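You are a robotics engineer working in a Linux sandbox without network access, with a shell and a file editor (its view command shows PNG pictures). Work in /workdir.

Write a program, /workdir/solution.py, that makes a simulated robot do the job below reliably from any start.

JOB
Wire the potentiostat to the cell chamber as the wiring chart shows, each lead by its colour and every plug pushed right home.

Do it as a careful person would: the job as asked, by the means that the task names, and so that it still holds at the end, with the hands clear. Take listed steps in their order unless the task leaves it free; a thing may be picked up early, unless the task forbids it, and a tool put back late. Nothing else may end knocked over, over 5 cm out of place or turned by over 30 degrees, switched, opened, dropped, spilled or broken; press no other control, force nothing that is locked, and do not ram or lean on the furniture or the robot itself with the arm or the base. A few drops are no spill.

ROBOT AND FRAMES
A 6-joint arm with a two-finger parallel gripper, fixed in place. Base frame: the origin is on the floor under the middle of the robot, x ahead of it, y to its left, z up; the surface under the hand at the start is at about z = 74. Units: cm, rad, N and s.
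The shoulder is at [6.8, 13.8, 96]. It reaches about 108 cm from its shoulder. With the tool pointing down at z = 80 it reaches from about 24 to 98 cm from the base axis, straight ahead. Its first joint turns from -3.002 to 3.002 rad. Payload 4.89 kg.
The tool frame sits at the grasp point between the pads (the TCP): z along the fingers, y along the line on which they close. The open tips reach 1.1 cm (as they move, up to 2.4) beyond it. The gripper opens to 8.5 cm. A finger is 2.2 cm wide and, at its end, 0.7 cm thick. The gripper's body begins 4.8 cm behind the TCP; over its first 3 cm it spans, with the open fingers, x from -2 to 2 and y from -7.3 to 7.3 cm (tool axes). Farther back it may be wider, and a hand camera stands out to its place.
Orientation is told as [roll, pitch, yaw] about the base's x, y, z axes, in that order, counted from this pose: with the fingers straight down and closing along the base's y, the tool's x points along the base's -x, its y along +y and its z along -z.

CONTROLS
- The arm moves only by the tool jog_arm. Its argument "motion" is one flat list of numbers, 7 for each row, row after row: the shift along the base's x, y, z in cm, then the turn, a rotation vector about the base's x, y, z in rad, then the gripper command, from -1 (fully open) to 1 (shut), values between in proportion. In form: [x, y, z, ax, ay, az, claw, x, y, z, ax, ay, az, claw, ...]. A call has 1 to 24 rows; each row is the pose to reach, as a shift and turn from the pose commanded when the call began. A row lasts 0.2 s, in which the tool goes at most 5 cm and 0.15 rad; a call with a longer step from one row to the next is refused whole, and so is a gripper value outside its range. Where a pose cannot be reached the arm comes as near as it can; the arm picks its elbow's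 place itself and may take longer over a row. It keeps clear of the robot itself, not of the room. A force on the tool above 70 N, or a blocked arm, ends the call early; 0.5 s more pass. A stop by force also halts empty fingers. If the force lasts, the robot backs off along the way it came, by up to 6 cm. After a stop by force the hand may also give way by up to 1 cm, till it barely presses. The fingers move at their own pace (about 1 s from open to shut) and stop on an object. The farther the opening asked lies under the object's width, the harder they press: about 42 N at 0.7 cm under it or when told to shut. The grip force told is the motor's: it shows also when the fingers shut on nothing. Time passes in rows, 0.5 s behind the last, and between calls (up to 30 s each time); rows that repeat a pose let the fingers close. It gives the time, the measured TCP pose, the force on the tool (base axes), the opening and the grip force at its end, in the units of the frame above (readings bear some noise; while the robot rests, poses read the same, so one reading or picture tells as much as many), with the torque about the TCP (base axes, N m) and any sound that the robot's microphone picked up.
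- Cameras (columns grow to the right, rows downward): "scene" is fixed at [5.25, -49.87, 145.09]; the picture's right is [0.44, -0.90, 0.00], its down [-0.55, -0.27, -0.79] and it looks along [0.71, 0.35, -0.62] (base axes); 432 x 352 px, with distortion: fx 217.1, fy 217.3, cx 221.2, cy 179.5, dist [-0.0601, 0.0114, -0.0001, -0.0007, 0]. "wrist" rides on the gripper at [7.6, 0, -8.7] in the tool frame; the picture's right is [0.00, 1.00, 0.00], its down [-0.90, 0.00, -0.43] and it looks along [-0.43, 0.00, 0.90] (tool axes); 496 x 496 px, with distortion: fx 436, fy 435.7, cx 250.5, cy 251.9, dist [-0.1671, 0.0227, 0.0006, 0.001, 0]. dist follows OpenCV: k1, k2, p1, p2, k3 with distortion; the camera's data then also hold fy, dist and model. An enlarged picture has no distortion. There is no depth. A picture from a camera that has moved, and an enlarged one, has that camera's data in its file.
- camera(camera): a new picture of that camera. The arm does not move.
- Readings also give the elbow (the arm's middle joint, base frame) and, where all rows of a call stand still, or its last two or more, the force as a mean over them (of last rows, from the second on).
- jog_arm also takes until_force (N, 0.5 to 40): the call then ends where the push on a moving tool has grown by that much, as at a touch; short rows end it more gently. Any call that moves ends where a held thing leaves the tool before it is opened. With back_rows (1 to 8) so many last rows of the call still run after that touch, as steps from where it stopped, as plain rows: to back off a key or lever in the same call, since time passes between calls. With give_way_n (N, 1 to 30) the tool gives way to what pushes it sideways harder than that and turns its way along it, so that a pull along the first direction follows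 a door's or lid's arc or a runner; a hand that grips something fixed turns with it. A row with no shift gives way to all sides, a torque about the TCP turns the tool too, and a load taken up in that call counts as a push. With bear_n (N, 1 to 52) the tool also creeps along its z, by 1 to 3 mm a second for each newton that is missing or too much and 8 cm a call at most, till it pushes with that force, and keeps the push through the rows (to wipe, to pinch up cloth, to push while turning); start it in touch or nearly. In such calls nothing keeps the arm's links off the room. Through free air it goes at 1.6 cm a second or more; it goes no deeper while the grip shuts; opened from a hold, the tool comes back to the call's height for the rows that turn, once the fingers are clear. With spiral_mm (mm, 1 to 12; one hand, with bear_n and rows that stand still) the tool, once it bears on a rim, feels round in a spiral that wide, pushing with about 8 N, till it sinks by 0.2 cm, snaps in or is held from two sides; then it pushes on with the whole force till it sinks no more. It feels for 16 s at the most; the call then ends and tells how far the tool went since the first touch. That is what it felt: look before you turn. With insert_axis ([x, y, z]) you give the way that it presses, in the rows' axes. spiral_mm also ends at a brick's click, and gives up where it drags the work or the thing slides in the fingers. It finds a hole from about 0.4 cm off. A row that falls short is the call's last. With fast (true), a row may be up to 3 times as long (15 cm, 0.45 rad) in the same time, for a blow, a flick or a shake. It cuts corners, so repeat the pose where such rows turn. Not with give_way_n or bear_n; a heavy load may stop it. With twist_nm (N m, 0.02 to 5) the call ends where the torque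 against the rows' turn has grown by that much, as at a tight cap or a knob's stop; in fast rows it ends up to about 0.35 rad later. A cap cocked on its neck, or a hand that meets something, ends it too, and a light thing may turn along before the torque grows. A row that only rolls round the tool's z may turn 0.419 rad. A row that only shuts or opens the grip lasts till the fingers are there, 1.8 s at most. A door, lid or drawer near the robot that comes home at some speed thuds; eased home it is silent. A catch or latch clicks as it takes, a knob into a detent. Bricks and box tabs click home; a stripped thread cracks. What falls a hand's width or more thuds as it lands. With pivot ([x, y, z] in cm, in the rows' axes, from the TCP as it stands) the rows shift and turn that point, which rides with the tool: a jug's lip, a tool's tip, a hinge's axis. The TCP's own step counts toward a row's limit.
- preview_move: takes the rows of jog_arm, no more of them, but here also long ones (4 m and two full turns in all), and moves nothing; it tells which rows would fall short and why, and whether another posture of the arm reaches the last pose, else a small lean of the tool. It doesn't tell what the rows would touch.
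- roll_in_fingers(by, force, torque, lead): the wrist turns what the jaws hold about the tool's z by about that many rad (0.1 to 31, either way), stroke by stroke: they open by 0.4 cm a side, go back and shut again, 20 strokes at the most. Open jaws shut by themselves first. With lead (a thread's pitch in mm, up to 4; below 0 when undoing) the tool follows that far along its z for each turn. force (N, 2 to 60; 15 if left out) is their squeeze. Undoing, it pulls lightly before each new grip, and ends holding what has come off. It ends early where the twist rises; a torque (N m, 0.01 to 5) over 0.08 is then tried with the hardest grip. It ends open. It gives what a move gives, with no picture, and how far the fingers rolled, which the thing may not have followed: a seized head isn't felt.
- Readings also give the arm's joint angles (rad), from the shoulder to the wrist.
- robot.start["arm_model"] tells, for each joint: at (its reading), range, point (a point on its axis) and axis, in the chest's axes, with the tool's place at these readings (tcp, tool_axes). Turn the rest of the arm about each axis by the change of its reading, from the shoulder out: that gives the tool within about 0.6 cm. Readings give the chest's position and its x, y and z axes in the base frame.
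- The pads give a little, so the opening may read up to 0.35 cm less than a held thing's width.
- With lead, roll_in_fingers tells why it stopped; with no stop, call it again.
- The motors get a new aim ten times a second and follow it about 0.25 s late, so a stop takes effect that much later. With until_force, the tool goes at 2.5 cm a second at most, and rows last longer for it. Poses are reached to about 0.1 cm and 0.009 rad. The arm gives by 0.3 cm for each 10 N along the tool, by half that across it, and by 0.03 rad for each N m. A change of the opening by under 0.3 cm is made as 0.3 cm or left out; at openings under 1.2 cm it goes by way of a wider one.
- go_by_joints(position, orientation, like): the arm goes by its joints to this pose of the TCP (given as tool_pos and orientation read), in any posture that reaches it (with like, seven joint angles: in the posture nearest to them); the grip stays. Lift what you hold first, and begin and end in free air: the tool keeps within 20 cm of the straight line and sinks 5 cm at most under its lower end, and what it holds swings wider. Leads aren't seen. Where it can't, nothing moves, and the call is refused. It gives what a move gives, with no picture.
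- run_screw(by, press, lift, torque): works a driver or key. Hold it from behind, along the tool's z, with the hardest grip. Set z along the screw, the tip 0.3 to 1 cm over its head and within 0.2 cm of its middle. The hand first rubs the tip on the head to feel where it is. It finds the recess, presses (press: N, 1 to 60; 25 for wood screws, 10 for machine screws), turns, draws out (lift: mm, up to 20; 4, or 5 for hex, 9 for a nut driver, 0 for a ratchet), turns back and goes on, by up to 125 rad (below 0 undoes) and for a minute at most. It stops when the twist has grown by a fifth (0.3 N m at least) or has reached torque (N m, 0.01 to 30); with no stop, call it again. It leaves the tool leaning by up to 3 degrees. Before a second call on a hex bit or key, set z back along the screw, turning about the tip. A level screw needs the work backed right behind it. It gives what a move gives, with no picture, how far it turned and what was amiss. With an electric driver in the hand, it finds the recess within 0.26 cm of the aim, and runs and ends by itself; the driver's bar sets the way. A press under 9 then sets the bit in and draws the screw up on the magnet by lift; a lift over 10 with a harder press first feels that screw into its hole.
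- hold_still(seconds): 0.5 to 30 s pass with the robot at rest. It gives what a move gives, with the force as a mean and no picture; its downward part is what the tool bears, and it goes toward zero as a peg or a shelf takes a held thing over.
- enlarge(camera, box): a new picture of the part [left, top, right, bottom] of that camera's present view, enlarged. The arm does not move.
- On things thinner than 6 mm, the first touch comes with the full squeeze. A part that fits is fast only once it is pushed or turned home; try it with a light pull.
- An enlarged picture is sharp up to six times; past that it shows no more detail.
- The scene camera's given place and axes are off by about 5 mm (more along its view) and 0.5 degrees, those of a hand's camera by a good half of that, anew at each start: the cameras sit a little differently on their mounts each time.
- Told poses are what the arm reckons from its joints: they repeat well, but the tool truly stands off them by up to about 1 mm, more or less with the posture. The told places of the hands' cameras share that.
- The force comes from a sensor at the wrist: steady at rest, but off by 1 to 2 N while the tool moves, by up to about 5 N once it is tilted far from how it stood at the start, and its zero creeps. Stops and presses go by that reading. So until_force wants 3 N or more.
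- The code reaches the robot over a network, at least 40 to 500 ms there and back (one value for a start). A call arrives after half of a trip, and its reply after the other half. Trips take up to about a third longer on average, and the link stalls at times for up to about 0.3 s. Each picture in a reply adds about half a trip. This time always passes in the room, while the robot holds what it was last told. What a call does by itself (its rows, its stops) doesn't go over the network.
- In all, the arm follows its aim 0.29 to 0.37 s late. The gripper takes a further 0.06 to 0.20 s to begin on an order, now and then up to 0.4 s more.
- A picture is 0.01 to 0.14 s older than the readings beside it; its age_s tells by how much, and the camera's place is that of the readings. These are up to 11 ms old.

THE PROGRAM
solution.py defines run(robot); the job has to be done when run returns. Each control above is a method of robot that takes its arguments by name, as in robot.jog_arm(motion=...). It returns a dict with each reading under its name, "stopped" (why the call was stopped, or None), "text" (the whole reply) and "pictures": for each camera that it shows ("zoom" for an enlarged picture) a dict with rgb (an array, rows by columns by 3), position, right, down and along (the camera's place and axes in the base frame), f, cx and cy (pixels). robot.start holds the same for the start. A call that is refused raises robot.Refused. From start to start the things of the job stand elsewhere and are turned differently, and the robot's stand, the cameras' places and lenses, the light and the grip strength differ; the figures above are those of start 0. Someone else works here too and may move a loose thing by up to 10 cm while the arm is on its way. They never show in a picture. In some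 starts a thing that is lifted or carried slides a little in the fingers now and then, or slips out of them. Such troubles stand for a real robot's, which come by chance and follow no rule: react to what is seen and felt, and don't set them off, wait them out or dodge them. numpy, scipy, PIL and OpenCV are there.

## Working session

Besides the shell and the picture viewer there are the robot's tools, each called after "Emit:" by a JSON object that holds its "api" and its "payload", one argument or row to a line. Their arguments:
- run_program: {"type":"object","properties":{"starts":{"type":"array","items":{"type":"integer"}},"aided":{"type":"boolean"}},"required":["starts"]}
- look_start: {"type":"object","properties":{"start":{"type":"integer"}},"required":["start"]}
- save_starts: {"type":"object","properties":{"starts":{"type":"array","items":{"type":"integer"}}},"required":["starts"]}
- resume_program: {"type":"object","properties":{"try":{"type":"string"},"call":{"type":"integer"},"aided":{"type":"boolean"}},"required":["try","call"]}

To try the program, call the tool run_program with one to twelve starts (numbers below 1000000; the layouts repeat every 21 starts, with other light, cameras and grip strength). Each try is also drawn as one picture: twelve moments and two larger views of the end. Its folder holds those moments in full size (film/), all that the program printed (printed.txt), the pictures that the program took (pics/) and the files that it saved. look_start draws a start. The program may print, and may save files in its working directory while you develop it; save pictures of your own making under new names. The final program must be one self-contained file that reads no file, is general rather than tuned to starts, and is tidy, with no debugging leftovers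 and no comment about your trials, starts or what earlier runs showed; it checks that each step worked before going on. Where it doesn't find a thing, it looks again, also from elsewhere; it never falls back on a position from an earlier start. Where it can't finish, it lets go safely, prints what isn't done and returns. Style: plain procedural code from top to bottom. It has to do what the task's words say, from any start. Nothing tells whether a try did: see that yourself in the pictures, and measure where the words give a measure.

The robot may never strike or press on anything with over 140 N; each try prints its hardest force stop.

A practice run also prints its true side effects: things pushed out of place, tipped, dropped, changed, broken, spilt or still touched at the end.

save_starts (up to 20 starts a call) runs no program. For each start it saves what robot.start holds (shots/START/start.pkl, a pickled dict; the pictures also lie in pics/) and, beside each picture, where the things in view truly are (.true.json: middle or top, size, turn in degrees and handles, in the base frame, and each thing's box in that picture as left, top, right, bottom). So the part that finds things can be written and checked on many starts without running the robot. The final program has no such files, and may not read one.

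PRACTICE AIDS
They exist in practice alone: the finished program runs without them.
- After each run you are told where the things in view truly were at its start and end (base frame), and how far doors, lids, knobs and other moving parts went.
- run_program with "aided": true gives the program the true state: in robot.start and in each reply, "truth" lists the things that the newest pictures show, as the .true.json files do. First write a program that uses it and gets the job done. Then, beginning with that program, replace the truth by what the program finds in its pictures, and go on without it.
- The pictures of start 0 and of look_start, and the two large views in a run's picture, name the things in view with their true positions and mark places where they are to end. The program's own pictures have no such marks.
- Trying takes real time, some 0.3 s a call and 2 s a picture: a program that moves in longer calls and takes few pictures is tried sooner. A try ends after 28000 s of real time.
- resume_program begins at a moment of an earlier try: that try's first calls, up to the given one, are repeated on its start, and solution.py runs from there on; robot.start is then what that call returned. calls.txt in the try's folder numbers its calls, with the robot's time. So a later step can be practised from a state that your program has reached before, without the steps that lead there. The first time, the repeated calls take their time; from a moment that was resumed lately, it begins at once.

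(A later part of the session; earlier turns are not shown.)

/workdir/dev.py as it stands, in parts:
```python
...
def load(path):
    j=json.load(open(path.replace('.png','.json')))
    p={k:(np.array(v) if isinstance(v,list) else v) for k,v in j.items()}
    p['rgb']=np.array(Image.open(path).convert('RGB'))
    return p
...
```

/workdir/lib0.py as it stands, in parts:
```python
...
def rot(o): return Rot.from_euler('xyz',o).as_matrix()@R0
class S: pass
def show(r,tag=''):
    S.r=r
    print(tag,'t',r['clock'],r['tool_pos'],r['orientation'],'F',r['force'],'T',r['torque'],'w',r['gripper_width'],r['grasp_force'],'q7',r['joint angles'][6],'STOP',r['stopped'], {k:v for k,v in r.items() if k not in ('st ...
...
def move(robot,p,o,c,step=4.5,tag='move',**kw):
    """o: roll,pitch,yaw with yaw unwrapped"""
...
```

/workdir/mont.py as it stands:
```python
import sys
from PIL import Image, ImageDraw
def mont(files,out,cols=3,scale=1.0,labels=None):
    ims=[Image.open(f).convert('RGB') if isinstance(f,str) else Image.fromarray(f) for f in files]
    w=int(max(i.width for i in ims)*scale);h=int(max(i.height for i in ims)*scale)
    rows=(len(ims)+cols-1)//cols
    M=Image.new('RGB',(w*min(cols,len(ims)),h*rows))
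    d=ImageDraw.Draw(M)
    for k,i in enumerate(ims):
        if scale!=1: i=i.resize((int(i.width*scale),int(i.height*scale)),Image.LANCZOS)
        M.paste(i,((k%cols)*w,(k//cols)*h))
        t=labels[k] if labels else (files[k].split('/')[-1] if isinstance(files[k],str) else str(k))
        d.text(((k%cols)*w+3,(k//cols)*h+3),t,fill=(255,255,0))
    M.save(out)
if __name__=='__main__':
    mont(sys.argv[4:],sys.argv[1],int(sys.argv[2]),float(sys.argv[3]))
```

View /workdir/tmp/a.png

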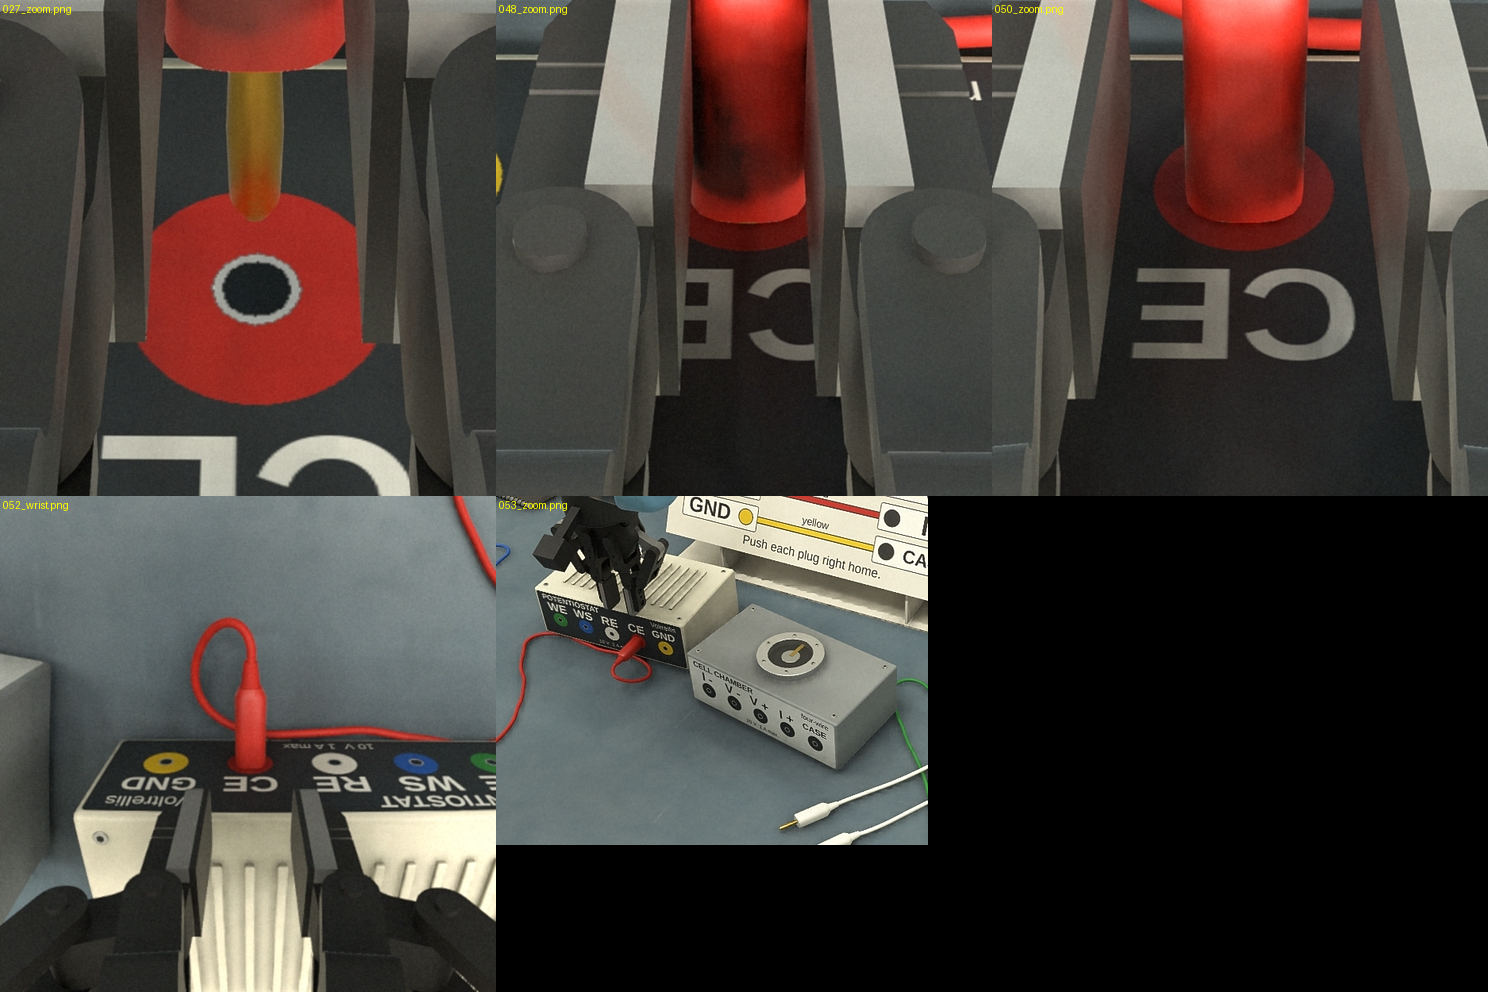

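```bash
cd /workdir; cat runs/005_start0/pics/027_zoom.json; echo; cat runs/005_start0/pics/052_wrist.json; echo; python3 -c "
import pickle,numpy as np
from lib0 import *
for s in range(20):
    d=pickle.load(open(f'shots/{s}/start.pkl','rb')); w=d['pictures']['wrist']; R=rot(d['orientation'])
    print(s,(R.T@(w['position']-d['tool_pos'])).round(2),(R.T@w['along']).round(3),w['f'],w['fy'],w['cx'],w['cy'],w['dist'][:2],w['rgb'].shape,d['pictures']['scene']['f'],d['pictures']['scene']['position'])
"
cat > solution.py <<'EOF'
import sys; sys.path.insert(0,'/workdir')
from lib0 import *
def run(robot):
    show(robot.start)
    out=[]; boxes={}
    def snap(tag,box=None):
        r=robot.camera(camera='wrist') if box is None else robot.enlarge(camera='wrist',box=box)
        p=r['pictures']['wrist' if box is None else 'zoom']
        out.append(dict(tag=tag,pic=p,truth=r['truth'],pose=(S.r['tool_pos'],S.r['orientation'],S.r['joint angles'])))
        for t in r['truth']:
            if t['name'] in('potentiostat','cell chamber'): boxes[t['name']]=t
    ys=[-22,15,52]
    if robot.start['tool_pos'][1]>15: ys=ys[::-1]
    for y in ys:
        move(robot,[38,y,115],[0,0,0],-1); snap('survey')
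    for name,t in boxes.items():
        a=np.radians(t['yaw']+90); n=np.array([np.cos(a),np.sin(a),0])
        c=np.array([t['centre'][0],t['centre'][1],77])-n*t['size'][1]/2
        for dy,pitch,dist in ((0.55,-0.45,27),(0,-0.15,25),(-0.55,-0.45,27)):
            o=[0,pitch,a+dy]; R=rot(o)
            p=c-dist*R@np.array([-0.38,0,0.925])-R@np.array([7.6,0,-8.7])
            move(robot,p,o,-1); snap(name,[70,50,426,406])
    pickle.dump(out,open('data.pkl','wb'))
EOF
```

```text
{"position": [55.88, 11.8, 87.48], "right": [-0.0805, 0.9967, -0.004], "down": [0.8981, 0.0742, 0.4334], "along": [0.4324, 0.0312, -0.9011], "f": 1982.3, "cx": 250.9, "cy": -544.1, "age_s": 0.016}
{"position": [59.07, 12.12, 93.55], "right": [-0.0808, 0.9967, -0.0031], "down": [0.8988, 0.0742, 0.4322], "along": [0.4309, 0.0321, -0.9018], "f": 436.0, "cx": 250.5, "cy": 251.9, "fy": 435.7, "dist": [-0.1671, 0.0227, 0.0006, 0.001, 0], "model": "radial", "age_s": 0.018}
0 [ 7.63 -0.04 -8.71] [-0.429 -0.001  0.903] 436.0 435.7 250.5 251.9 [-0.1671  0.0227] (496, 496, 3) 217.1 [  5.25 -49.87 145.09]
1 [ 7.6  -0.02 -8.71] [-0.432  0.     0.902] 436.0 435.7 250.5 251.9 [-0.1671  0.0227] (496, 496, 3) 161.8 [ 40.1   49.87 128.99]
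2 [ 7.59 -0.01 -8.72] [-0.429 -0.     0.903] 436.0 435.7 250.5 251.9 [-0.1671  0.0227] (496, 496, 3) 219.6 [ 22.2   49.86 129.05]
3 [ 7.6  -0.03 -8.73] [-0.428  0.001  0.904] 436.0 435.7 250.5 251.9 [-0.1671  0.0227] (496, 496, 3) 223.0 [  5.29 -64.82 129.21]
4 [ 7.68 -0.01 -8.74] [-0.43   0.     0.903] 436.0 435.7 250.5 251.9 [-0.1671  0.0227] (496, 496, 3) 233.3 [  5.22  49.89 129.05]
5 [ 7.59 -0.03 -8.72] [-0.429 -0.001  0.903] 436.0 435.7 250.5 251.9 [-0.1671  0.0227] (496, 496, 3) 226.7 [ 40.04  64.79 145.03]
6 [ 7.61 -0.03 -8.7 ] [-0.43   0.001  0.903] 436.0 435.7 250.5 251.9 [-0.1671  0.0227] (496, 496, 3) 161.8 [ 40.13  64.8  129.04]
7 [ 7.64  0.02 -8.7 ] [-0.431 -0.001  0.902] 436.0 435.7 250.5 251.9 [-0.1671  0.0227] (496, 496, 3) 217.9 [ 22.09 -49.71 129.12]
8 [ 7.65  0.   -8.71] [-0.43   0.     0.903] 436.0 435.7 250.5 251.9 [-0.1671  0.0227] (496, 496, 3) 219.1 [ 40.09  49.84 145.  ]
9 [ 7.6   0.02 -8.68] [-0.43   0.001  0.903] 436.0 435.7 250.5 251.9 [-0.1671  0.0227] (496, 496, 3) 161.8 [ 40.14  49.92 128.99]
10 [ 7.7  0.  -8.7] [-0.432  0.002  0.902] 436.0 435.7 250.5 251.9 [-0.1671  0.0227] (496, 496, 3) 209.0 [ 22.16  64.85 145.03]
11 [ 7.68  0.   -8.71] [-0.43  -0.001  0.903] 436.0 435.7 250.5 251.9 [-0.1671  0.0227] (496, 496, 3) 182.3 [ 22.22  49.88 129.06]
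12 [ 7.65  0.04 -8.72] [-0.43   0.001  0.903] 436.0 435.7 250.5 251.9 [-0.1671  0.0227] (496, 496, 3) 202.8 [ 22.12 -64.71 129.14]
13 [ 7.66  0.02 -8.7 ] [-0.43   0.002  0.903] 436.0 435.7 250.5 251.9 [-0.1671  0.0227] (496, 496, 3) 231.6 [ 22.17  64.83 145.04]
14 [ 7.61  0.05 -8.74] [-0.431  0.001  0.902] 436.0 435.7 250.5 251.9 [-0.1671  0.0227] (496, 496, 3) 205.1 [ 40.15 -49.8  129.05]
15 [ 7.65 -0.04 -8.72] [-0.431 -0.001  0.902] 436.0 435.7 250.5 251.9 [-0.1671  0.0227] (496, 496, 3) 234.8 [ 22.15  64.85 145.03]
16 [ 7.63  0.02 -8.71] [-0.43   0.001  0.903] 436.0 435.7 250.5 251.9 [-0.1671  0.0227] (496, 496, 3) 194.1 [ 40.13  64.79 129.05]
17 [ 7.64 -0.04 -8.72] [-0.43   0.002  0.903] 436.0 435.7 250.5 251.9 [-0.1671  0.0227] (496, 496, 3) 180.0 [ 40.14  64.87 129.01]
18 [ 7.66  0.02 -8.71] [-0.429 -0.001  0.903] 436.0 435.7 250.5 251.9 [-0.1671  0.0227] (496, 496, 3) 184.2 [ 40.16  49.88 145.01]
19 [ 7.66  0.   -8.71] [-0.431 -0.001  0.903] 436.0 435.7 250.5 251.9 [-0.1671  0.0227] (496, 496, 3) 211.5 [ 22.13 -64.73 129.11]
```

Emit:
{"api": "run_program", "payload": {
  "starts": [0,1,2,3,4,5,6,7,8,9,18,12],
  "aided": true
}}

```text
start 0: the program ran to its end; ended at 8 s after 6 calls; force stops 0; side effects: none; picture: runs/006_start0/film.png
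truly, at the start (base frame, cm): yellow lead middle [58.1, 58.0, 74.2]; yellow plug middle [43.6, 52.7, 74.6], turned -62.0 degrees; yellow plug middle [45.7, 48.9, 74.6], turned -62.0 degrees; blue lead middle [67.9, 44.0, 74.2]; blue plug middle [52.6, 44.1, 74.6], turned -82.0 degrees; blue plug middle [53.2, 39.7, 74.6], turned -82.0 degrees; red lead middle [66.1, 26.7, 74.2]; red plug middle [51.8, 24.0, 74.6], turned -85.0 degrees; red plug middle [52.2, 19.6, 74.6], turned -85.0 degrees; white lead middle [66.7, -26.7, 74.3]; white plug middle [55.2, -16.5, 74.6], turned -124.0 degrees; white plug middle [52.9, -20.2, 74.6], turned -122.0 degrees; green lead middle [69.9, -23.4, 74.4]; green plug middle [56.7, -31.4, 74.6], turned -50.0 degrees; green plug middle [59.7, -34.7, 74.6], turned -48.0 degrees; potentiostat middle [73.4, 16.9, 77.6], turned -85.0 degrees
truly, at the end (base frame, cm): yellow lead middle [58.1, 58.0, 74.2]; yellow plug middle [43.6, 52.7, 74.6], turned -62.0 degrees; yellow plug middle [45.7, 48.9, 74.6], turned -62.0 degrees; blue lead middle [67.9, 44.0, 74.2]; blue plug middle [52.6, 44.1, 74.6], turned -82.0 degrees; blue plug middle [53.2, 39.7, 74.6], turned -82.0 degrees; red lead middle [66.1, 26.7, 74.2]; red plug middle [51.8, 24.0, 74.6], turned -85.0 degrees; red plug middle [52.2, 19.6, 74.6], turned -85.0 degrees; white lead middle [66.7, -26.7, 74.3]; white plug middle [55.2, -16.5, 74.6], turned -124.0 degrees; white plug middle [52.9, -20.2, 74.6], turned -122.0 degrees; green lead middle [69.9, -23.4, 74.4]; green plug middle [56.7, -31.4, 74.6], turned -50.0 degrees; green plug middle [59.7, -34.7, 74.6], turned -48.0 degrees
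 t 0.0 [55.1, 10.38, 109.66] [0.0, -0.002, 0.0] F [0.0, 0.0, 0.0] T [0.0, 0.0, 0.0] w 8.52 0.1 q7 -0.063 STOP None {}
move t 2.5 [37.96, -22.06, 114.97] [0.002, -0.003, 0.0] F [0.4, 0.0, 0.3] T [0.0, 0.07, -0.02] w 8.52 0.0 q7 -0.958 STOP None {}
move t 5.3 [38.02, 15.08, 115.04] [-0.007, 0.004, -0.002] F [0.0, -0.5, 0.5] T [0.08, -0.02, -0.01] w 8.52 0.1 q7 0.058 STOP None {}
move t 8.2 [38.0, 52.01, 114.98] [0.0, 0.002, -0.002] F [0.3, -0.4, -0.2] T [0.07, 0.02, 0.0] w 8.52 0.1 q7 0.799 STOP None {}

start 1: the program ran to its end; ended at 11 s after 6 calls; force stops 0; side effects: none; picture: runs/006_start1/film.png
truly, at the start (base frame, cm): yellow lead middle [71.6, 54.7, 74.2]; yellow plug middle [59.3, 63.9, 74.6], turned -118.0 degrees; yellow plug middle [57.2, 60.0, 74.6], turned -118.0 degrees; blue lead middle [64.5, 48.9, 74.2]; blue plug middle [49.8, 53.4, 74.6], turned -99.0 degrees; blue plug middle [49.1, 49.0, 74.6], turned -99.0 degrees; red lead middle [70.8, 32.0, 74.2]; red plug middle [55.4, 33.0, 74.6], turned -85.0 degrees; red plug middle [55.8, 28.6, 74.6], turned -85.0 degrees; white lead middle [66.0, -20.7, 74.2]; white plug middle [55.6, -9.4, 74.6], turned -129.0 degrees; white plug middle [52.8, -12.8, 74.6], turned -129.0 degrees; green lead middle [55.1, -2.5, 74.2]; green plug middle [41.7, -10.1, 74.6], turned -52.0 degrees; green plug middle [44.4, -13.6, 74.6], turned -52.0 degrees; cell chamber middle [71.9, 2.6, 77.9], turned -99.0 degrees
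truly, at the end (base frame, cm): yellow lead middle [71.6, 54.7, 74.2]; yellow plug middle [59.3, 63.9, 74.6], turned -118.0 degrees; yellow plug middle [57.2, 60.0, 74.6], turned -118.0 degrees; blue lead middle [64.5, 48.9, 74.2]; blue plug middle [49.8, 53.4, 74.6], turned -99.0 degrees; blue plug middle [49.1, 49.0, 74.6], turned -99.0 degrees; red lead middle [70.8, 32.0, 74.2]; red plug middle [55.4, 33.0, 74.6], turned -85.0 degrees; red plug middle [55.8, 28.6, 74.6], turned -85.0 degrees; white lead middle [66.0, -20.7, 74.2]; white plug middle [55.6, -9.4, 74.6], turned -129.0 degrees; white plug middle [52.8, -12.8, 74.6], turned -129.0 degrees; green lead middle [55.1, -2.5, 74.2]; green plug middle [41.7, -10.1, 74.6], turned -52.0 degrees; green plug middle [44.4, -13.6, 74.6], turned -52.0 degrees
 t 0.0 [51.58, 13.5, 106.51] [-0.003, 0.0, -0.004] F [0.0, 0.0, 0.0] T [0.0, 0.0, 0.0] w 8.52 0.1 q7 0.007 STOP None {}
move t 2.7 [37.95, -22.02, 115.0] [0.0, 0.0, -0.003] F [-0.8, 0.3, 0.2] T [-0.03, -0.1, 0.0] w 8.52 0.1 q7 -0.953 STOP None {}
move t 6.3 [37.97, 15.05, 115.02] [-0.003, -0.004, 0.005] F [-0.6, -0.3, -0.5] T [0.06, -0.08, 0.0] w 8.52 0.0 q7 0.049 STOP None {}
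move t 9.9 [38.06, 52.01, 114.95] [-0.005, 0.002, -0.003] F [0.1, 0.3, -0.3] T [-0.03, -0.01, 0.0] w 8.52 0.0 q7 0.801 STOP None {}

start 2: the program ran to its end; ended at 8 s after 6 calls; force stops 0; side effects: none; picture: runs/006_start2/film.png
truly, at the start (base frame, cm): yellow lead middle [67.6, 59.4, 74.2]; yellow plug middle [52.9, 64.4, 74.6], turned -102.0 degrees; yellow plug middle [52.3, 60.0, 74.6], turned -95.0 degrees; blue lead middle [68.7, 54.2, 74.4]; blue plug middle [53.7, 51.1, 74.6], turned -70.0 degrees; blue plug middle [55.2, 46.9, 74.6], turned -66.0 degrees; red lead middle [57.9, 30.8, 74.2]; red plug middle [43.4, 36.0, 74.6], turned -101.0 degrees; red plug middle [42.6, 31.7, 74.6], turned -101.0 degrees; white lead middle [60.2, -17.6, 74.4]; white plug middle [47.2, -9.6, 74.6], turned -113.0 degrees; white plug middle [45.5, -13.4, 74.6], turned -113.0 degrees; green lead middle [60.4, -18.5, 74.3]; green plug middle [46.0, -23.7, 74.6], turned -62.0 degrees; green plug middle [48.0, -27.6, 74.6], turned -68.0 degrees; cell chamber middle [65.2, 1.8, 77.9], turned -107.0 degrees
truly, at the end (base frame, cm): yellow lead middle [67.6, 59.4, 74.2]; yellow plug middle [52.9, 64.4, 74.6], turned -102.0 degrees; yellow plug middle [52.3, 60.0, 74.6], turned -95.0 degrees; blue lead middle [68.7, 54.2, 74.4]; blue plug middle [53.7, 51.1, 74.6], turned -70.0 degrees; blue plug middle [55.2, 46.9, 74.6], turned -66.0 degrees; red lead middle [57.9, 30.8, 74.2]; red plug middle [43.4, 36.0, 74.6], turned -101.0 degrees; red plug middle [42.6, 31.7, 74.6], turned -101.0 degrees; white lead middle [60.2, -17.6, 74.4]; white plug middle [47.2, -9.6, 74.6], turned -113.0 degrees; white plug middle [45.5, -13.4, 74.6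], turned -113.0 degrees; green lead middle [60.4, -18.5, 74.3]; green plug middle [46.0, -23.7, 74.6], turned -62.0 degrees; green plug middle [48.0, -27.6, 74.6], turned -68.0 degrees
 t 0.0 [54.84, 6.42, 103.33] [0.0, 0.0, 0.0] F [0.0, 0.0, 0.0] T [0.0, 0.0, 0.0] w 8.52 0.0 q7 -0.145 STOP None {}
move t 2.4 [37.98, -21.99, 115.04] [0.002, -0.002, 0.0] F [0.3, 0.0, 0.3] T [-0.02, 0.05, 0.01] w 8.52 0.0 q7 -0.956 STOP None {}
move t 5.2 [37.94, 14.97, 115.01] [-0.004, 0.0, 0.0] F [-0.4, -1.0, 0.2] T [0.13, -0.06, -0.02] w 8.52 0.0 q7 0.051 STOP None {}
move t 8.0 [38.08, 52.04, 114.95] [-0.004, 0.0, 0.0] F [0.2, -0.4, 0.4] T [0.05, 0.01, 0.0] w 8.52 0.0 q7 0.798 STOP None {}

start 3: the program ran to its end; ended at 9 s after 6 calls; force stops 0; side effects: none; picture: runs/006_start3/film.png
truly, at the start (base frame, cm): yellow lead middle [69.8, 50.0, 74.3]; yellow plug middle [55.2, 56.2, 74.6], turned -105.0 degrees; yellow plug middle [55.1, 51.6, 74.6], turned -103.0 degrees; blue lead middle [68.6, 45.6, 74.3]; blue plug middle [53.4, 46.9, 74.6], turned -90.0 degrees; blue plug middle [53.5, 42.5, 74.6], turned -88.0 degrees; red lead middle [65.1, 21.9, 74.2]; red plug middle [53.5, 32.0, 74.6], turned -123.0 degrees; red plug middle [51.1, 28.3, 74.6], turned -123.0 degrees; white lead middle [63.8, -18.1, 74.2]; white plug middle [52.1, -8.2, 74.6], turned -122.0 degrees; white plug middle [49.7, -11.9, 74.6], turned -122.0 degrees; green lead middle [67.5, -35.7, 74.2]; green plug middle [55.0, -26.8, 74.6], turned -117.0 degrees; green plug middle [52.9, -30.7, 74.6], turned -117.0 degrees
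truly, at the end (base frame, cm): yellow lead middle [69.8, 50.0, 74.3]; yellow plug middle [55.2, 56.2, 74.6], turned -105.0 degrees; yellow plug middle [55.1, 51.6, 74.6], turned -103.0 degrees; blue lead middle [68.6, 45.6, 74.3]; blue plug middle [53.4, 46.9, 74.6], turned -90.0 degrees; blue plug middle [53.5, 42.5, 74.6], turned -88.0 degrees; red lead middle [65.1, 21.9, 74.2]; red plug middle [53.5, 32.0, 74.6], turned -123.0 degrees; red plug middle [51.1, 28.3, 74.6], turned -123.0 degrees; white lead middle [63.8, -18.1, 74.2]; white plug middle [52.1, -8.2, 74.6], turned -122.0 degrees; white plug middle [49.7, -11.9, 74.6], turned -122.0 degrees; green lead middle [67.5, -35.7, 74.2]; green plug middle [55.0, -26.8, 74.6], turned -117.0 degrees; green plug middle [52.9, -30.7, 74.6], turned -117.0 degrees
 t 0.0 [48.92, 15.39, 111.54] [-0.002, -0.002, 0.002] F [0.0, 0.0, 0.0] T [0.0, 0.0, 0.0] w 8.51 0.2 q7 0.045 STOP None {}
move t 2.8 [37.97, 52.03, 115.04] [-0.002, -0.002, 0.002] F [0.4, -0.6, -0.7] T [0.09, 0.06, -0.01] w 8.51 0.1 q7 0.798 STOP None {}
move t 5.7 [37.99, 14.95, 114.91] [0.002, -0.002, 0.002] F [-0.2, 0.0, -0.3] T [-0.01, -0.03, 0.0] w 8.51 0.1 q7 0.045 STOP None {}
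move t 8.6 [38.03, -22.04, 115.1] [0.003, 0.007, -0.005] F [-0.3, 0.4, -0.3] T [-0.08, -0.05, 0.0] w 8.51 0.0 q7 -0.946 STOP None {}

start 4: the program ran to its end; ended at 17 s after 12 calls; force stops 0; side effects: none; picture: runs/006_start4/film.png
truly, at the start (base frame, cm): yellow lead middle [60.5, 60.8, 74.2]; yellow plug middle [47.3, 68.6, 74.6], turned -112.0 degrees; yellow plug middle [45.6, 64.6, 74.6], turned -112.0 degrees; blue lead middle [48.7, 54.0, 74.2]; blue plug middle [35.2, 60.8, 74.6], turned -104.0 degrees; blue plug middle [33.5, 56.8, 74.6], turned -107.0 degrees; red lead middle [48.7, 48.5, 74.4]; red plug middle [33.4, 50.1, 74.6], turned -87.0 degrees; red plug middle [33.7, 45.5, 74.6], turned -83.0 degrees; white lead middle [47.1, -6.7, 74.2]; white plug middle [32.4, -2.4, 74.6], turned -98.0 degrees; white plug middle [31.8, -6.7, 74.6], turned -98.0 degrees; green lead middle [62.5, -27.6, 74.2]; green plug middle [51.5, -17.0, 74.6], turned -126.0 degrees; green plug middle [48.9, -20.5, 74.6], turned -126.0 degrees; potentiostat middle [54.6, 30.9, 77.6], turned -84.0 degrees
truly, at the end (base frame, cm): yellow lead middle [60.5, 60.8, 74.2]; yellow plug middle [47.3, 68.6, 74.6], turned -112.0 degrees; yellow plug middle [45.6, 64.6, 74.6], turned -112.0 degrees; blue lead middle [48.7, 54.0, 74.2]; blue plug middle [35.2, 60.8, 74.6], turned -104.0 degrees; blue plug middle [33.5, 56.8, 74.6], turned -107.0 degrees; red lead middle [48.7, 48.5, 74.4]; red plug middle [33.4, 50.1, 74.6], turned -87.0 degrees; red plug middle [33.7, 45.5, 74.6], turned -83.0 degrees; white lead middle [47.1, -6.7, 74.2]; white plug middle [32.4, -2.4, 74.6], turned -98.0 degrees; white plug middle [31.8, -6.7, 74.6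], turned -98.0 degrees; green lead middle [62.5, -27.6, 74.2]; green plug middle [51.5, -17.0, 74.6], turned -126.0 degrees; cell chamber middle [53.2, 6.0, 77.9], turned -107.0 degrees; potentiostat middle [54.6, 30.9, 77.6], turned -84.0 degrees
 t 0.0 [37.16, 30.8, 102.34] [0.002, 0.002, -0.003] F [0.0, 0.0, 0.0] T [0.0, 0.0, 0.0] w 8.51 0.0 q7 0.469 STOP None {}
move t 2.0 [37.97, 52.02, 114.98] [-0.002, 0.002, -0.003] F [-0.3, -0.3, 0.2] T [0.04, -0.05, 0.0] w 8.51 0.1 q7 0.801 STOP None {}
move t 5.2 [37.98, 15.01, 114.97] [0.004, -0.002, 0.007] F [-0.4, 0.1, 0.3] T [-0.02, -0.04, 0.01] w 8.51 0.0 q7 0.04 STOP None {}
move t 8.4 [38.07, -22.0, 115.05] [0.0, -0.003, 0.0] F [0.0, 0.2, 0.2] T [-0.03, 0.01, 0.0] w 8.51 0.0 q7 -0.955 STOP None {}
move t 11.7 [38.7, 5.22, 90.56] [0.002, -0.443, 0.248] F [0.6, 0.4, 1.0] T [-0.04, 0.11, -0.02] w 8.51 0.1 q7 -0.71 STOP None {}
move t 14.1 [44.05, 8.8, 90.94] [-0.001, -0.152, -0.298] F [-0.2, -0.3, 0.4] T [0.02, -0.02, 0.01] w 8.51 0.1 q7 0.194 STOP None {}
move t 16.4 [41.72, 14.73, 90.52] [0.0, -0.459, -0.847] F [0.0, -0.9, 0.2] T [0.12, 0.01, 0.05] w 8.51 0.2 q7 1.1 STOP None {}

start 5: the program ran to its end; ended at 9 s after 6 calls; force stops 0; side effects: none; picture: runs/006_start5/film.png
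truly, at the start (base frame, cm): yellow lead middle [79.0, 55.1, 74.2]; yellow plug middle [63.6, 54.5, 74.6], turned -80.0 degrees; yellow plug middle [64.4, 50.2, 74.6], turned -80.0 degrees; blue lead middle [62.2, 48.7, 74.2]; blue plug middle [46.9, 48.4, 74.6], turned -55.0 degrees; blue plug middle [49.5, 44.9, 74.6], turned -55.0 degrees; red lead middle [72.3, 35.6, 74.2]; red plug middle [57.6, 33.2, 74.6], turned -82.0 degrees; red plug middle [58.2, 28.9, 74.6], turned -82.0 degrees; white lead middle [60.1, -14.1, 74.6]; white plug middle [51.9, -4.7, 74.6], turned -66.0 degrees; white plug middle [53.7, -8.7, 74.6], turned -66.0 degrees; green lead middle [62.8, -14.5, 74.2]; green plug middle [47.7, -17.5, 74.6], turned -70.0 degrees; green plug middle [49.2, -21.6, 74.6], turned -70.0 degrees; cell chamber middle [66.7, -2.6, 77.9], turned -106.0 degrees
truly, at the end (base frame, cm): yellow lead middle [79.0, 55.1, 74.2]; yellow plug middle [63.6, 54.5, 74.6], turned -80.0 degrees; yellow plug middle [64.4, 50.2, 74.6], turned -80.0 degrees; blue lead middle [62.2, 48.7, 74.2]; blue plug middle [46.9, 48.4, 74.6], turned -55.0 degrees; blue plug middle [49.5, 44.9, 74.6], turned -55.0 degrees; red lead middle [72.3, 35.6, 74.2]; red plug middle [57.6, 33.2, 74.6], turned -82.0 degrees; red plug middle [58.2, 28.9, 74.6], turned -82.0 degrees; white lead middle [60.1, -14.1, 74.6]; white plug middle [51.9, -4.7, 74.6], turned -66.0 degrees; white plug middle [53.7, -8.7, 74.6], turned -66.0 degrees; green lead middle [62.8, -14.5, 74.2]
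 t 0.0 [57.84, -12.48, 101.32] [0.002, 0.0, 0.0] F [0.0, 0.0, 0.0] T [0.0, 0.0, 0.0] w 8.52 0.1 q7 -0.49 STOP None {}
move t 1.9 [38.03, -22.02, 115.0] [0.001, -0.005, 0.0] F [0.2, -0.3, -0.7] T [0.01, 0.03, -0.02] w 8.52 0.0 q7 -0.958 STOP None {}
move t 4.7 [37.93, 15.06, 115.01] [-0.002, 0.005, -0.002] F [-0.4, -0.8, -0.2] T [0.08, -0.05, -0.02] w 8.52 0.0 q7 0.054 STOP None {}
move t 8.3 [38.02, 51.93, 114.98] [-0.002, 0.005, -0.002] F [-0.3, 0.0, -0.2] T [-0.03, -0.05, 0.0] w 8.52 0.2 q7 0.798 STOP None {}

start 6: the program ran to its end; ended at 11 s after 6 calls; force stops 0; side effects: none; picture: runs/006_start6/film.png
truly, at the start (base frame, cm): yellow lead middle [68.2, 58.6, 74.2]; yellow plug middle [53.2, 55.0, 74.6], turned -68.0 degrees; yellow plug middle [54.8, 50.9, 74.6], turned -68.0 degrees; blue lead middle [60.7, 42.0, 74.2]; blue plug middle [47.3, 49.4, 74.6], turned -111.0 degrees; blue plug middle [45.7, 45.3, 74.6], turned -111.0 degrees; red lead middle [49.4, 21.6, 74.2]; red plug middle [39.0, 32.9, 74.6], turned -129.0 degrees; red plug middle [36.2, 29.5, 74.6], turned -129.0 degrees; white lead middle [67.7, -23.0, 74.2]; white plug middle [53.7, -16.9, 74.6], turned -107.0 degrees; white plug middle [52.5, -20.8, 74.6], turned -100.0 degrees; green lead middle [51.5, -25.9, 74.2]; green plug middle [36.2, -24.7, 74.6], turned -86.0 degrees; green plug middle [36.5, -29.1, 74.6], turned -86.0 degrees; cell chamber middle [63.6, -1.9, 77.9], turned -94.0 degrees
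truly, at the end (base frame, cm): yellow lead middle [68.2, 58.6, 74.2]; yellow plug middle [53.2, 55.0, 74.6], turned -68.0 degrees; yellow plug middle [54.8, 50.9, 74.6], turned -68.0 degrees; blue lead middle [60.7, 42.0, 74.2]; blue plug middle [47.3, 49.4, 74.6], turned -111.0 degrees; blue plug middle [45.7, 45.3, 74.6], turned -111.0 degrees; red lead middle [49.4, 21.6, 74.2]; red plug middle [39.0, 32.9, 74.6], turned -129.0 degrees; red plug middle [36.2, 29.5, 74.6], turned -129.0 degrees; white lead middle [67.7, -23.0, 74.2]; green lead middle [51.5, -25.9, 74.2]
 t 0.0 [45.73, -18.65, 106.01] [-0.002, 0.0, 0.002] F [0.0, 0.0, 0.0] T [0.0, 0.0, 0.0] w 8.51 0.1 q7 -0.749 STOP None {}
move t 1.5 [38.0, -21.99, 114.94] [-0.001, -0.004, 0.001] F [-0.4, 0.5, -0.6] T [-0.06, -0.03, -0.01] w 8.51 0.1 q7 -0.956 STOP None {}
move t 5.2 [37.97, 15.02, 115.08] [-0.002, 0.002, 0.0] F [-0.5, -0.5, -0.2] T [0.09, -0.07, 0.01] w 8.51 0.1 q7 0.051 STOP None {}
move t 9.7 [38.04, 51.93, 114.99] [0.002, 0.005, 0.0] F [-0.6, 0.7, -0.4] T [-0.09, -0.09, 0.0] w 8.51 0.1 q7 0.794 STOP None {}

start 7: the program ran to its end; ended at 7 s after 6 calls; force stops 0; side effects: none; picture: runs/006_start7/film.png
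truly, at the start (base frame, cm): blue lead middle [61.3, 41.4, 74.2]; red lead middle [68.7, 30.8, 74.2]; red plug middle [54.0, 26.4, 74.6], turned -65.0 degrees; red plug middle [55.9, 22.4, 74.6], turned -65.0 degrees; white lead middle [73.0, -7.2, 74.2]; white plug middle [57.7, -8.9, 74.6], turned -76.0 degrees; white plug middle [58.8, -13.1, 74.6], turned -76.0 degrees; green lead middle [65.6, -19.4, 74.2]; green plug middle [50.3, -21.2, 74.6], turned -75.0 degrees; green plug middle [51.5, -25.5, 74.6], turned -75.0 degrees
truly, at the end (base frame, cm): yellow lead middle [80.3, 56.7, 74.2]; yellow plug middle [66.6, 63.7, 74.6], turned -109.0 degrees; yellow plug middle [65.2, 59.6, 74.6], turned -109.0 degrees; blue lead middle [61.3, 41.4, 74.2]; blue plug middle [46.1, 39.5, 74.6], turned -75.0 degrees; blue plug middle [47.2, 35.3, 74.6], turned -75.0 degrees; red lead middle [68.7, 30.8, 74.2]; red plug middle [54.0, 26.4, 74.6], turned -65.0 degrees; red plug middle [55.9, 22.4, 74.6], turned -65.0 degrees; white lead middle [73.0, -7.2, 74.2]; white plug middle [57.7, -8.9, 74.6], turned -76.0 degrees; white plug middle [58.8, -13.1, 74.6], turned -76.0 degrees; green lead middle [65.6, -19.4, 74.2]; green plug middle [50.3, -21.2, 74.6], turned -75.0 degrees; green plug middle [51.5, -25.5, 74.6], turned -75.0 degrees
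 t 0.0 [45.53, -22.48, 106.57] [-0.002, 0.002, 0.0] F [0.0, 0.0, 0.0] T [0.0, 0.0, 0.0] w 8.52 0.1 q7 -0.815 STOP None {}
move t 1.3 [37.96, -21.92, 115.05] [-0.003, -0.002, 0.0] F [0.5, 0.6, 0.6] T [-0.08, 0.07, -0.01] w 8.52 0.1 q7 -0.955 STOP None {}
move t 3.9 [37.96, 14.91, 114.99] [-0.005, 0.002, 0.0] F [1.0, -0.2, -0.1] T [0.02, 0.14, 0.01] w 8.52 0.1 q7 0.051 STOP None {}
move t 6.7 [38.05, 52.01, 114.93] [0.003, 0.0, 0.0] F [0.9, 0.2, -0.1] T [-0.05, 0.14, 0.01] w 8.52 0.0 q7 0.798 STOP None {}

start 8: the program ran to its end; ended at 10 s after 6 calls; force stops 0; side effects: none; picture: runs/006_start8/film.png
truly, at the start (base frame, cm): yellow lead middle [68.7, 40.7, 74.2]; yellow plug middle [57.1, 50.9, 74.6], turned -123.0 degrees; yellow plug middle [54.7, 47.3, 74.6], turned -123.0 degrees; blue lead middle [51.0, 35.1, 74.2]; blue plug middle [39.1, 44.8, 74.6], turned -121.0 degrees; blue plug middle [36.9, 41.0, 74.6], turned -121.0 degrees; red lead middle [70.0, 28.2, 74.2]; red plug middle [54.8, 25.9, 74.6], turned -73.0 degrees; red plug middle [56.0, 21.7, 74.7], turned -72.0 degrees; white lead middle [51.7, -5.9, 74.2]; white plug middle [37.1, -10.7, 74.6], turned -64.0 degrees; white plug middle [39.0, -14.6, 74.6], turned -64.0 degrees; green lead middle [53.6, -30.8, 74.2]; green plug middle [41.8, -21.0, 74.6], turned -122.0 degrees; green plug middle [39.5, -24.7, 74.6], turned -122.0 degrees; cell chamber middle [64.8, -6.9, 77.9], turned -94.0 degrees
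truly, at the end (base frame, cm): yellow lead middle [68.7, 40.7, 74.2]; yellow plug middle [57.1, 50.9, 74.6], turned -123.0 degrees; yellow plug middle [54.7, 47.3, 74.6], turned -123.0 degrees; blue lead middle [51.0, 35.1, 74.2]; blue plug middle [39.1, 44.8, 74.6], turned -121.0 degrees; blue plug middle [36.9, 41.0, 74.6], turned -121.0 degrees; red lead middle [70.0, 28.2, 74.2]; red plug middle [54.8, 25.9, 74.6], turned -73.0 degrees; red plug middle [56.0, 21.7, 74.7], turned -72.0 degrees; white lead middle [51.7, -5.9, 74.2]; white plug middle [37.1, -10.7, 74.6], turned -64.0 degrees; white plug middle [39.0, -14.6, 74.6], turned -64.0 degrees; green lead middle [53.6, -30.8, 74.2]; green plug middle [41.8, -21.0, 74.6], turned -122.0 degrees; green plug middle [39.5, -24.7, 74.6], turned -122.0 degrees
 t 0.0 [43.72, -11.05, 102.65] [0.0, 0.0, 0.0] F [0.0, 0.0, 0.0] T [0.0, 0.0, 0.0] w 8.51 0.2 q7 -0.634 STOP None {}
move t 1.7 [37.98, -21.97, 115.0] [0.0, -0.003, 0.0] F [0.4, 0.5, 0.3] T [-0.09, 0.06, -0.01] w 8.51 0.0 q7 -0.956 STOP None {}
move t 5.4 [37.99, 15.01, 115.01] [-0.001, 0.0, 0.0] F [0.2, -0.6, -0.4] T [0.1, 0.01, 0.0] w 8.51 0.0 q7 0.051 STOP None {}
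move t 9.2 [37.98, 51.96, 114.97] [-0.001, 0.0, 0.0] F [-0.3, -0.1, -0.4] T [0.01, -0.06, -0.01] w 8.51 0.1 q7 0.798 STOP None {}

start 9: the program ran to its end; ended at 8 s after 6 calls; force stops 0; side effects: none; picture: runs/006_start9/film.png
truly, at the start (base frame, cm): yellow lead middle [68.8, 54.8, 74.2]; yellow plug middle [56.1, 62.0, 74.6], turned -101.0 degrees; yellow plug middle [53.2, 58.2, 74.6], turned -112.0 degrees; blue lead middle [70.1, 48.9, 74.3]; blue plug middle [54.3, 48.8, 74.6], turned -87.0 degrees; blue plug middle [56.0, 44.6, 74.6], turned -78.0 degrees; red lead middle [63.8, 31.9, 74.2]; red plug middle [48.4, 31.1, 74.6], turned -79.0 degrees; red plug middle [49.3, 26.8, 74.6], turned -79.0 degrees; white lead middle [73.5, -15.3, 74.2]; white plug middle [58.9, -10.6, 74.6], turned -100.0 degrees; white plug middle [58.2, -14.9, 74.6], turned -100.0 degrees; green lead middle [73.5, -27.0, 74.2]; green plug middle [58.3, -29.3, 74.6], turned -73.0 degrees; green plug middle [59.5, -33.5, 74.6], turned -73.0 degrees
truly, at the end (base frame, cm): yellow lead middle [68.8, 54.8, 74.2]; yellow plug middle [56.1, 62.0, 74.6], turned -101.0 degrees; yellow plug middle [53.2, 58.2, 74.6], turned -112.0 degrees; blue lead middle [70.1, 48.9, 74.3]; blue plug middle [54.3, 48.8, 74.6], turned -87.0 degrees; blue plug middle [56.0, 44.6, 74.6], turned -78.0 degrees; red lead middle [63.8, 31.9, 74.2]; red plug middle [48.4, 31.1, 74.6], turned -79.0 degrees; red plug middle [49.3, 26.8, 74.6], turned -79.0 degrees; white lead middle [73.5, -15.3, 74.2]; white plug middle [58.9, -10.6, 74.6], turned -100.0 degrees; white plug middle [58.2, -14.9, 74.6], turned -100.0 degrees; green lead middle [73.5, -27.0, 74.2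]; green plug middle [58.3, -29.3, 74.6], turned -73.0 degrees; green plug middle [59.5, -33.5, 74.6], turned -73.0 degrees
 t 0.0 [40.42, -22.75, 104.46] [0.0, 0.0, 0.0] F [0.0, 0.0, 0.0] T [0.0, 0.0, 0.0] w 8.52 0.0 q7 -0.915 STOP None {}
move t 1.4 [38.0, -21.93, 114.98] [-0.002, -0.002, 0.0] F [-0.1, -0.2, 0.0] T [0.03, 0.0, -0.01] w 8.52 0.1 q7 -0.953 STOP None {}
move t 4.4 [37.94, 14.94, 115.0] [-0.005, 0.0, 0.0] F [0.0, -0.4, -0.2] T [0.07, -0.01, -0.01] w 8.52 0.0 q7 0.052 STOP None {}
move t 7.6 [38.02, 52.01, 115.03] [0.003, 0.004, -0.002] F [0.1, -0.1, 0.4] T [0.02, 0.01, -0.01] w 8.52 0.1 q7 0.798 STOP None {}

start 18: the program ran to its end; ended at 15 s after 12 calls; force stops 0; side effects: none; picture: runs/006_start18/film.png
truly, at the start (base frame, cm): yellow lead middle [73.8, 57.4, 74.4]; yellow plug middle [61.6, 66.8, 74.6], turned -116.0 degrees; yellow plug middle [59.2, 62.6, 74.6], turned -117.0 degrees; blue lead middle [75.7, 58.4, 74.3]; blue plug middle [60.8, 57.1, 74.6], turned -83.0 degrees; blue plug middle [61.1, 53.0, 74.6], turned -83.0 degrees; red lead middle [78.6, 51.1, 74.4]; red plug middle [64.1, 48.5, 74.6], turned -70.0 degrees; red plug middle [64.3, 43.9, 74.6], turned -69.0 degrees; white lead middle [63.4, -0.4, 74.2]; white plug middle [48.0, -0.2, 74.6], turned -83.0 degrees; white plug middle [48.6, -4.6, 74.6], turned -83.0 degrees; green lead middle [79.3, -23.4, 74.2]; green plug middle [64.3, -20.2, 74.6], turned -94.0 degrees; green plug middle [64.0, -24.6, 74.6], turned -94.0 degrees; cell chamber middle [60.2, 17.6, 77.9], turned -96.0 degrees
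truly, at the end (base frame, cm): yellow lead middle [73.8, 57.4, 74.4]; yellow plug middle [61.6, 66.8, 74.6], turned -116.0 degrees; yellow plug middle [59.2, 62.6, 74.6], turned -117.0 degrees; blue lead middle [75.7, 58.4, 74.3]; blue plug middle [60.8, 57.1, 74.6], turned -83.0 degrees; blue plug middle [61.1, 53.0, 74.6], turned -83.0 degrees; red lead middle [78.6, 51.1, 74.4]; red plug middle [64.1, 48.5, 74.6], turned -70.0 degrees; red plug middle [64.3, 43.9, 74.6], turned -69.0 degrees; white lead middle [63.4, -0.4, 74.2]; white plug middle [48.0, -0.2, 74.6], turned -83.0 degrees; white plug middle [48.6, -4.6, 74.6], turned -83.0 degrees; green lead middle [79.3, -23.4, 74.2]; green plug middle [64.3, -20.2, 74.6], turned -94.0 degrees; green plug middle [64.0, -24.6, 74.6], turned -94.0 degrees; cell chamber middle [60.2, 17.6, 77.9], turned -96.0 degrees
 t 0.0 [58.64, 4.71, 108.28] [0.0, -0.002, 0.0] F [0.0, 0.0, 0.0] T [0.0, 0.0, 0.0] w 8.52 0.0 q7 -0.168 STOP None {}
move t 2.4 [37.97, -21.91, 115.01] [0.002, -0.003, 0.0] F [0.4, -0.3, 0.3] T [0.05, 0.07, 0.02] w 8.52 0.0 q7 -0.956 STOP None {}
move t 5.0 [38.03, 14.9, 115.0] [-0.004, 0.0, 0.0] F [0.1, -0.6, 0.3] T [0.12, -0.01, 0.02] w 8.52 0.0 q7 0.051 STOP None {}
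move t 7.7 [37.91, 52.04, 114.96] [-0.002, 0.001, -0.001] F [-0.2, -0.7, 0.1] T [0.12, -0.06, 0.0] w 8.52 0.1 q7 0.799 STOP None {}
move t 10.7 [46.25, 14.07, 90.56] [0.009, -0.448, 0.444] F [0.9, -0.2, 0.9] T [0.02, 0.14, 0.06] w 8.52 0.0 q7 -0.531 STOP None {}
move t 12.6 [50.72, 18.6, 90.92] [-0.01, -0.15, -0.1] F [0.1, -0.6, 0.2] T [0.08, 0.02, 0.02] w 8.52 0.1 q7 0.234 STOP None {}
move t 14.4 [47.25, 23.9, 90.56] [0.011, -0.45, -0.66] F [0.7, -1.0, 0.6] T [0.16, 0.11, 0.02] w 8.52 0.1 q7 1.049 STOP None {}

start 12: the program crashed; ended at 16 s after 12 calls; force stops 0; side effects: none; picture: runs/006_start12/film.png
truly, at the start (base frame, cm): yellow lead middle [61.8, 58.1, 74.2]; yellow plug middle [46.4, 57.5, 74.6], turned -96.0 degrees; blue lead middle [64.6, 39.4, 74.2]; blue plug middle [49.5, 42.2, 74.6], turned -92.0 degrees; blue plug middle [49.3, 37.8, 74.6], turned -92.0 degrees; red lead middle [51.2, 30.6, 74.2]; red plug middle [39.8, 40.8, 74.6], turned -124.0 degrees; red plug middle [37.3, 37.2, 74.6], turned -124.0 degrees; white lead middle [47.8, -19.2, 74.2]; white plug middle [36.2, -9.1, 74.6], turned -123.0 degrees; white plug middle [33.8, -12.8, 74.6], turned -123.0 degrees; green lead middle [64.9, -31.0, 74.3]; green plug middle [52.2, -22.3, 74.6], turned -116.0 degrees; green plug middle [50.2, -26.3, 74.6], turned -116.0 degrees; potentiostat middle [61.7, 25.5, 77.6], turned -94.0 degrees; cell chamber middle [57.4, 1.9, 77.9], turned -116.0 degrees
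truly, at the end (base frame, cm): red lead middle [51.2, 30.6, 74.2]; white lead middle [47.8, -19.2, 74.2]; white plug middle [36.2, -9.1, 74.6], turned -123.0 degrees; white plug middle [33.8, -12.8, 74.6], turned -123.0 degrees; green lead middle [64.9, -31.0, 74.3]; green plug middle [52.2, -22.3, 74.6], turned -116.0 degrees; green plug middle [50.2, -26.3, 74.6], turned -116.0 degrees; cell chamber middle [57.4, 1.9, 77.9], turned -116.0 degrees; potentiostat middle [61.7, 25.5, 77.6], turned -94.0 degrees; wiring chart middle [83.9, 27.3, 90.2], turned -91.0 degrees
 t 0.0 [35.67, 26.55, 107.42] [0.0, 0.0, 0.0] F [0.0, 0.0, 0.0] T [0.0, 0.0, 0.0] w 8.51 0.0 q7 0.386 STOP None {}
move t 2.0 [37.96, 52.06, 114.93] [-0.004, 0.0, 0.0] F [-0.4, 0.4, -0.1] T [-0.04, -0.06, 0.01] w 8.51 0.0 q7 0.799 STOP None {}
move t 5.2 [38.02, 14.96, 115.1] [0.003, 0.0, 0.0] F [-0.1, 0.5, -0.4] T [-0.07, -0.02, 0.0] w 8.51 0.1 q7 0.045 STOP None {}
move t 8.3 [37.99, -22.04, 114.95] [0.007, -0.002, 0.0] F [0.2, -0.4, -0.2] T [0.02, 0.04, -0.02] w 8.51 0.0 q7 -0.96 STOP None {}
move t 11.1 [43.05, 3.38, 90.53] [-0.01, -0.445, 0.094] F [-0.9, 0.4, -1.0] T [-0.05, -0.2, -0.05] w 8.51 0.1 q7 -0.475 STOP None {}
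move t 13.4 [48.85, 6.1, 91.0] [0.002, -0.152, -0.452] F [-0.6, 0.2, -0.1] T [-0.05, -0.1, 0.0] w 8.51 0.1 q7 0.302 STOP None {}
move t 15.6 [47.38, 12.35, 90.48] [0.004, -0.452, -1.005] F [-0.2, 0.8, -0.8] T [-0.14, -0.02, -0.02] w 8.51 0.2 q7 1.176 STOP None {}
Traceback (most recent call last):
  File "solution.py", line 16, in run
    for name,t in boxes.items():
                  ~~~~~~~~~~~^^
RuntimeError: dictionary changed size during iteration
```

```bash
cd /workdir; ls -l --time-style=full-iso runs/006_start*/printed.txt runs/006_start*/solution.py | awk '{print $7,$9}' | sort | cut -c1-8,19-; python3 mont.py tmp/a.png 3 1 $(ls runs/006_start18/pics/*.png | grep -v 000_) $(ls runs/006_start5/pics/*.png | grep -v 000_)
```

```text
09:13:07 runs/006_start7/solution.py
09:13:07 runs/006_start9/solution.py
09:13:07 runs/006_start18/solution.py
09:13:09 runs/006_start0/solution.py
09:13:17 runs/006_start7/printed.txt
09:13:18 runs/006_start9/printed.txt
09:13:20 runs/006_start0/printed.txt
09:13:29 runs/006_start18/printed.txt
09:13:33 runs/006_start8/solution.py
09:13:36 runs/006_start6/solution.py
09:13:36 runs/006_start12/solution.py
09:13:38 runs/006_start4/solution.py
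09:13:45 runs/006_start8/printed.txt
09:13:48 runs/006_start6/printed.txt
09:13:59 runs/006_start12/printed.txt
09:14:00 runs/006_start4/printed.txt
09:14:02 runs/006_start2/solution.py
09:14:04 runs/006_start5/solution.py
09:14:04 runs/006_start1/solution.py
09:14:05 runs/006_start3/solution.py
09:14:13 runs/006_start2/printed.txt
09:14:14 runs/006_start5/printed.txt
09:14:15 runs/006_start3/printed.txt
09:14:16 runs/006_start1/printed.txt
```

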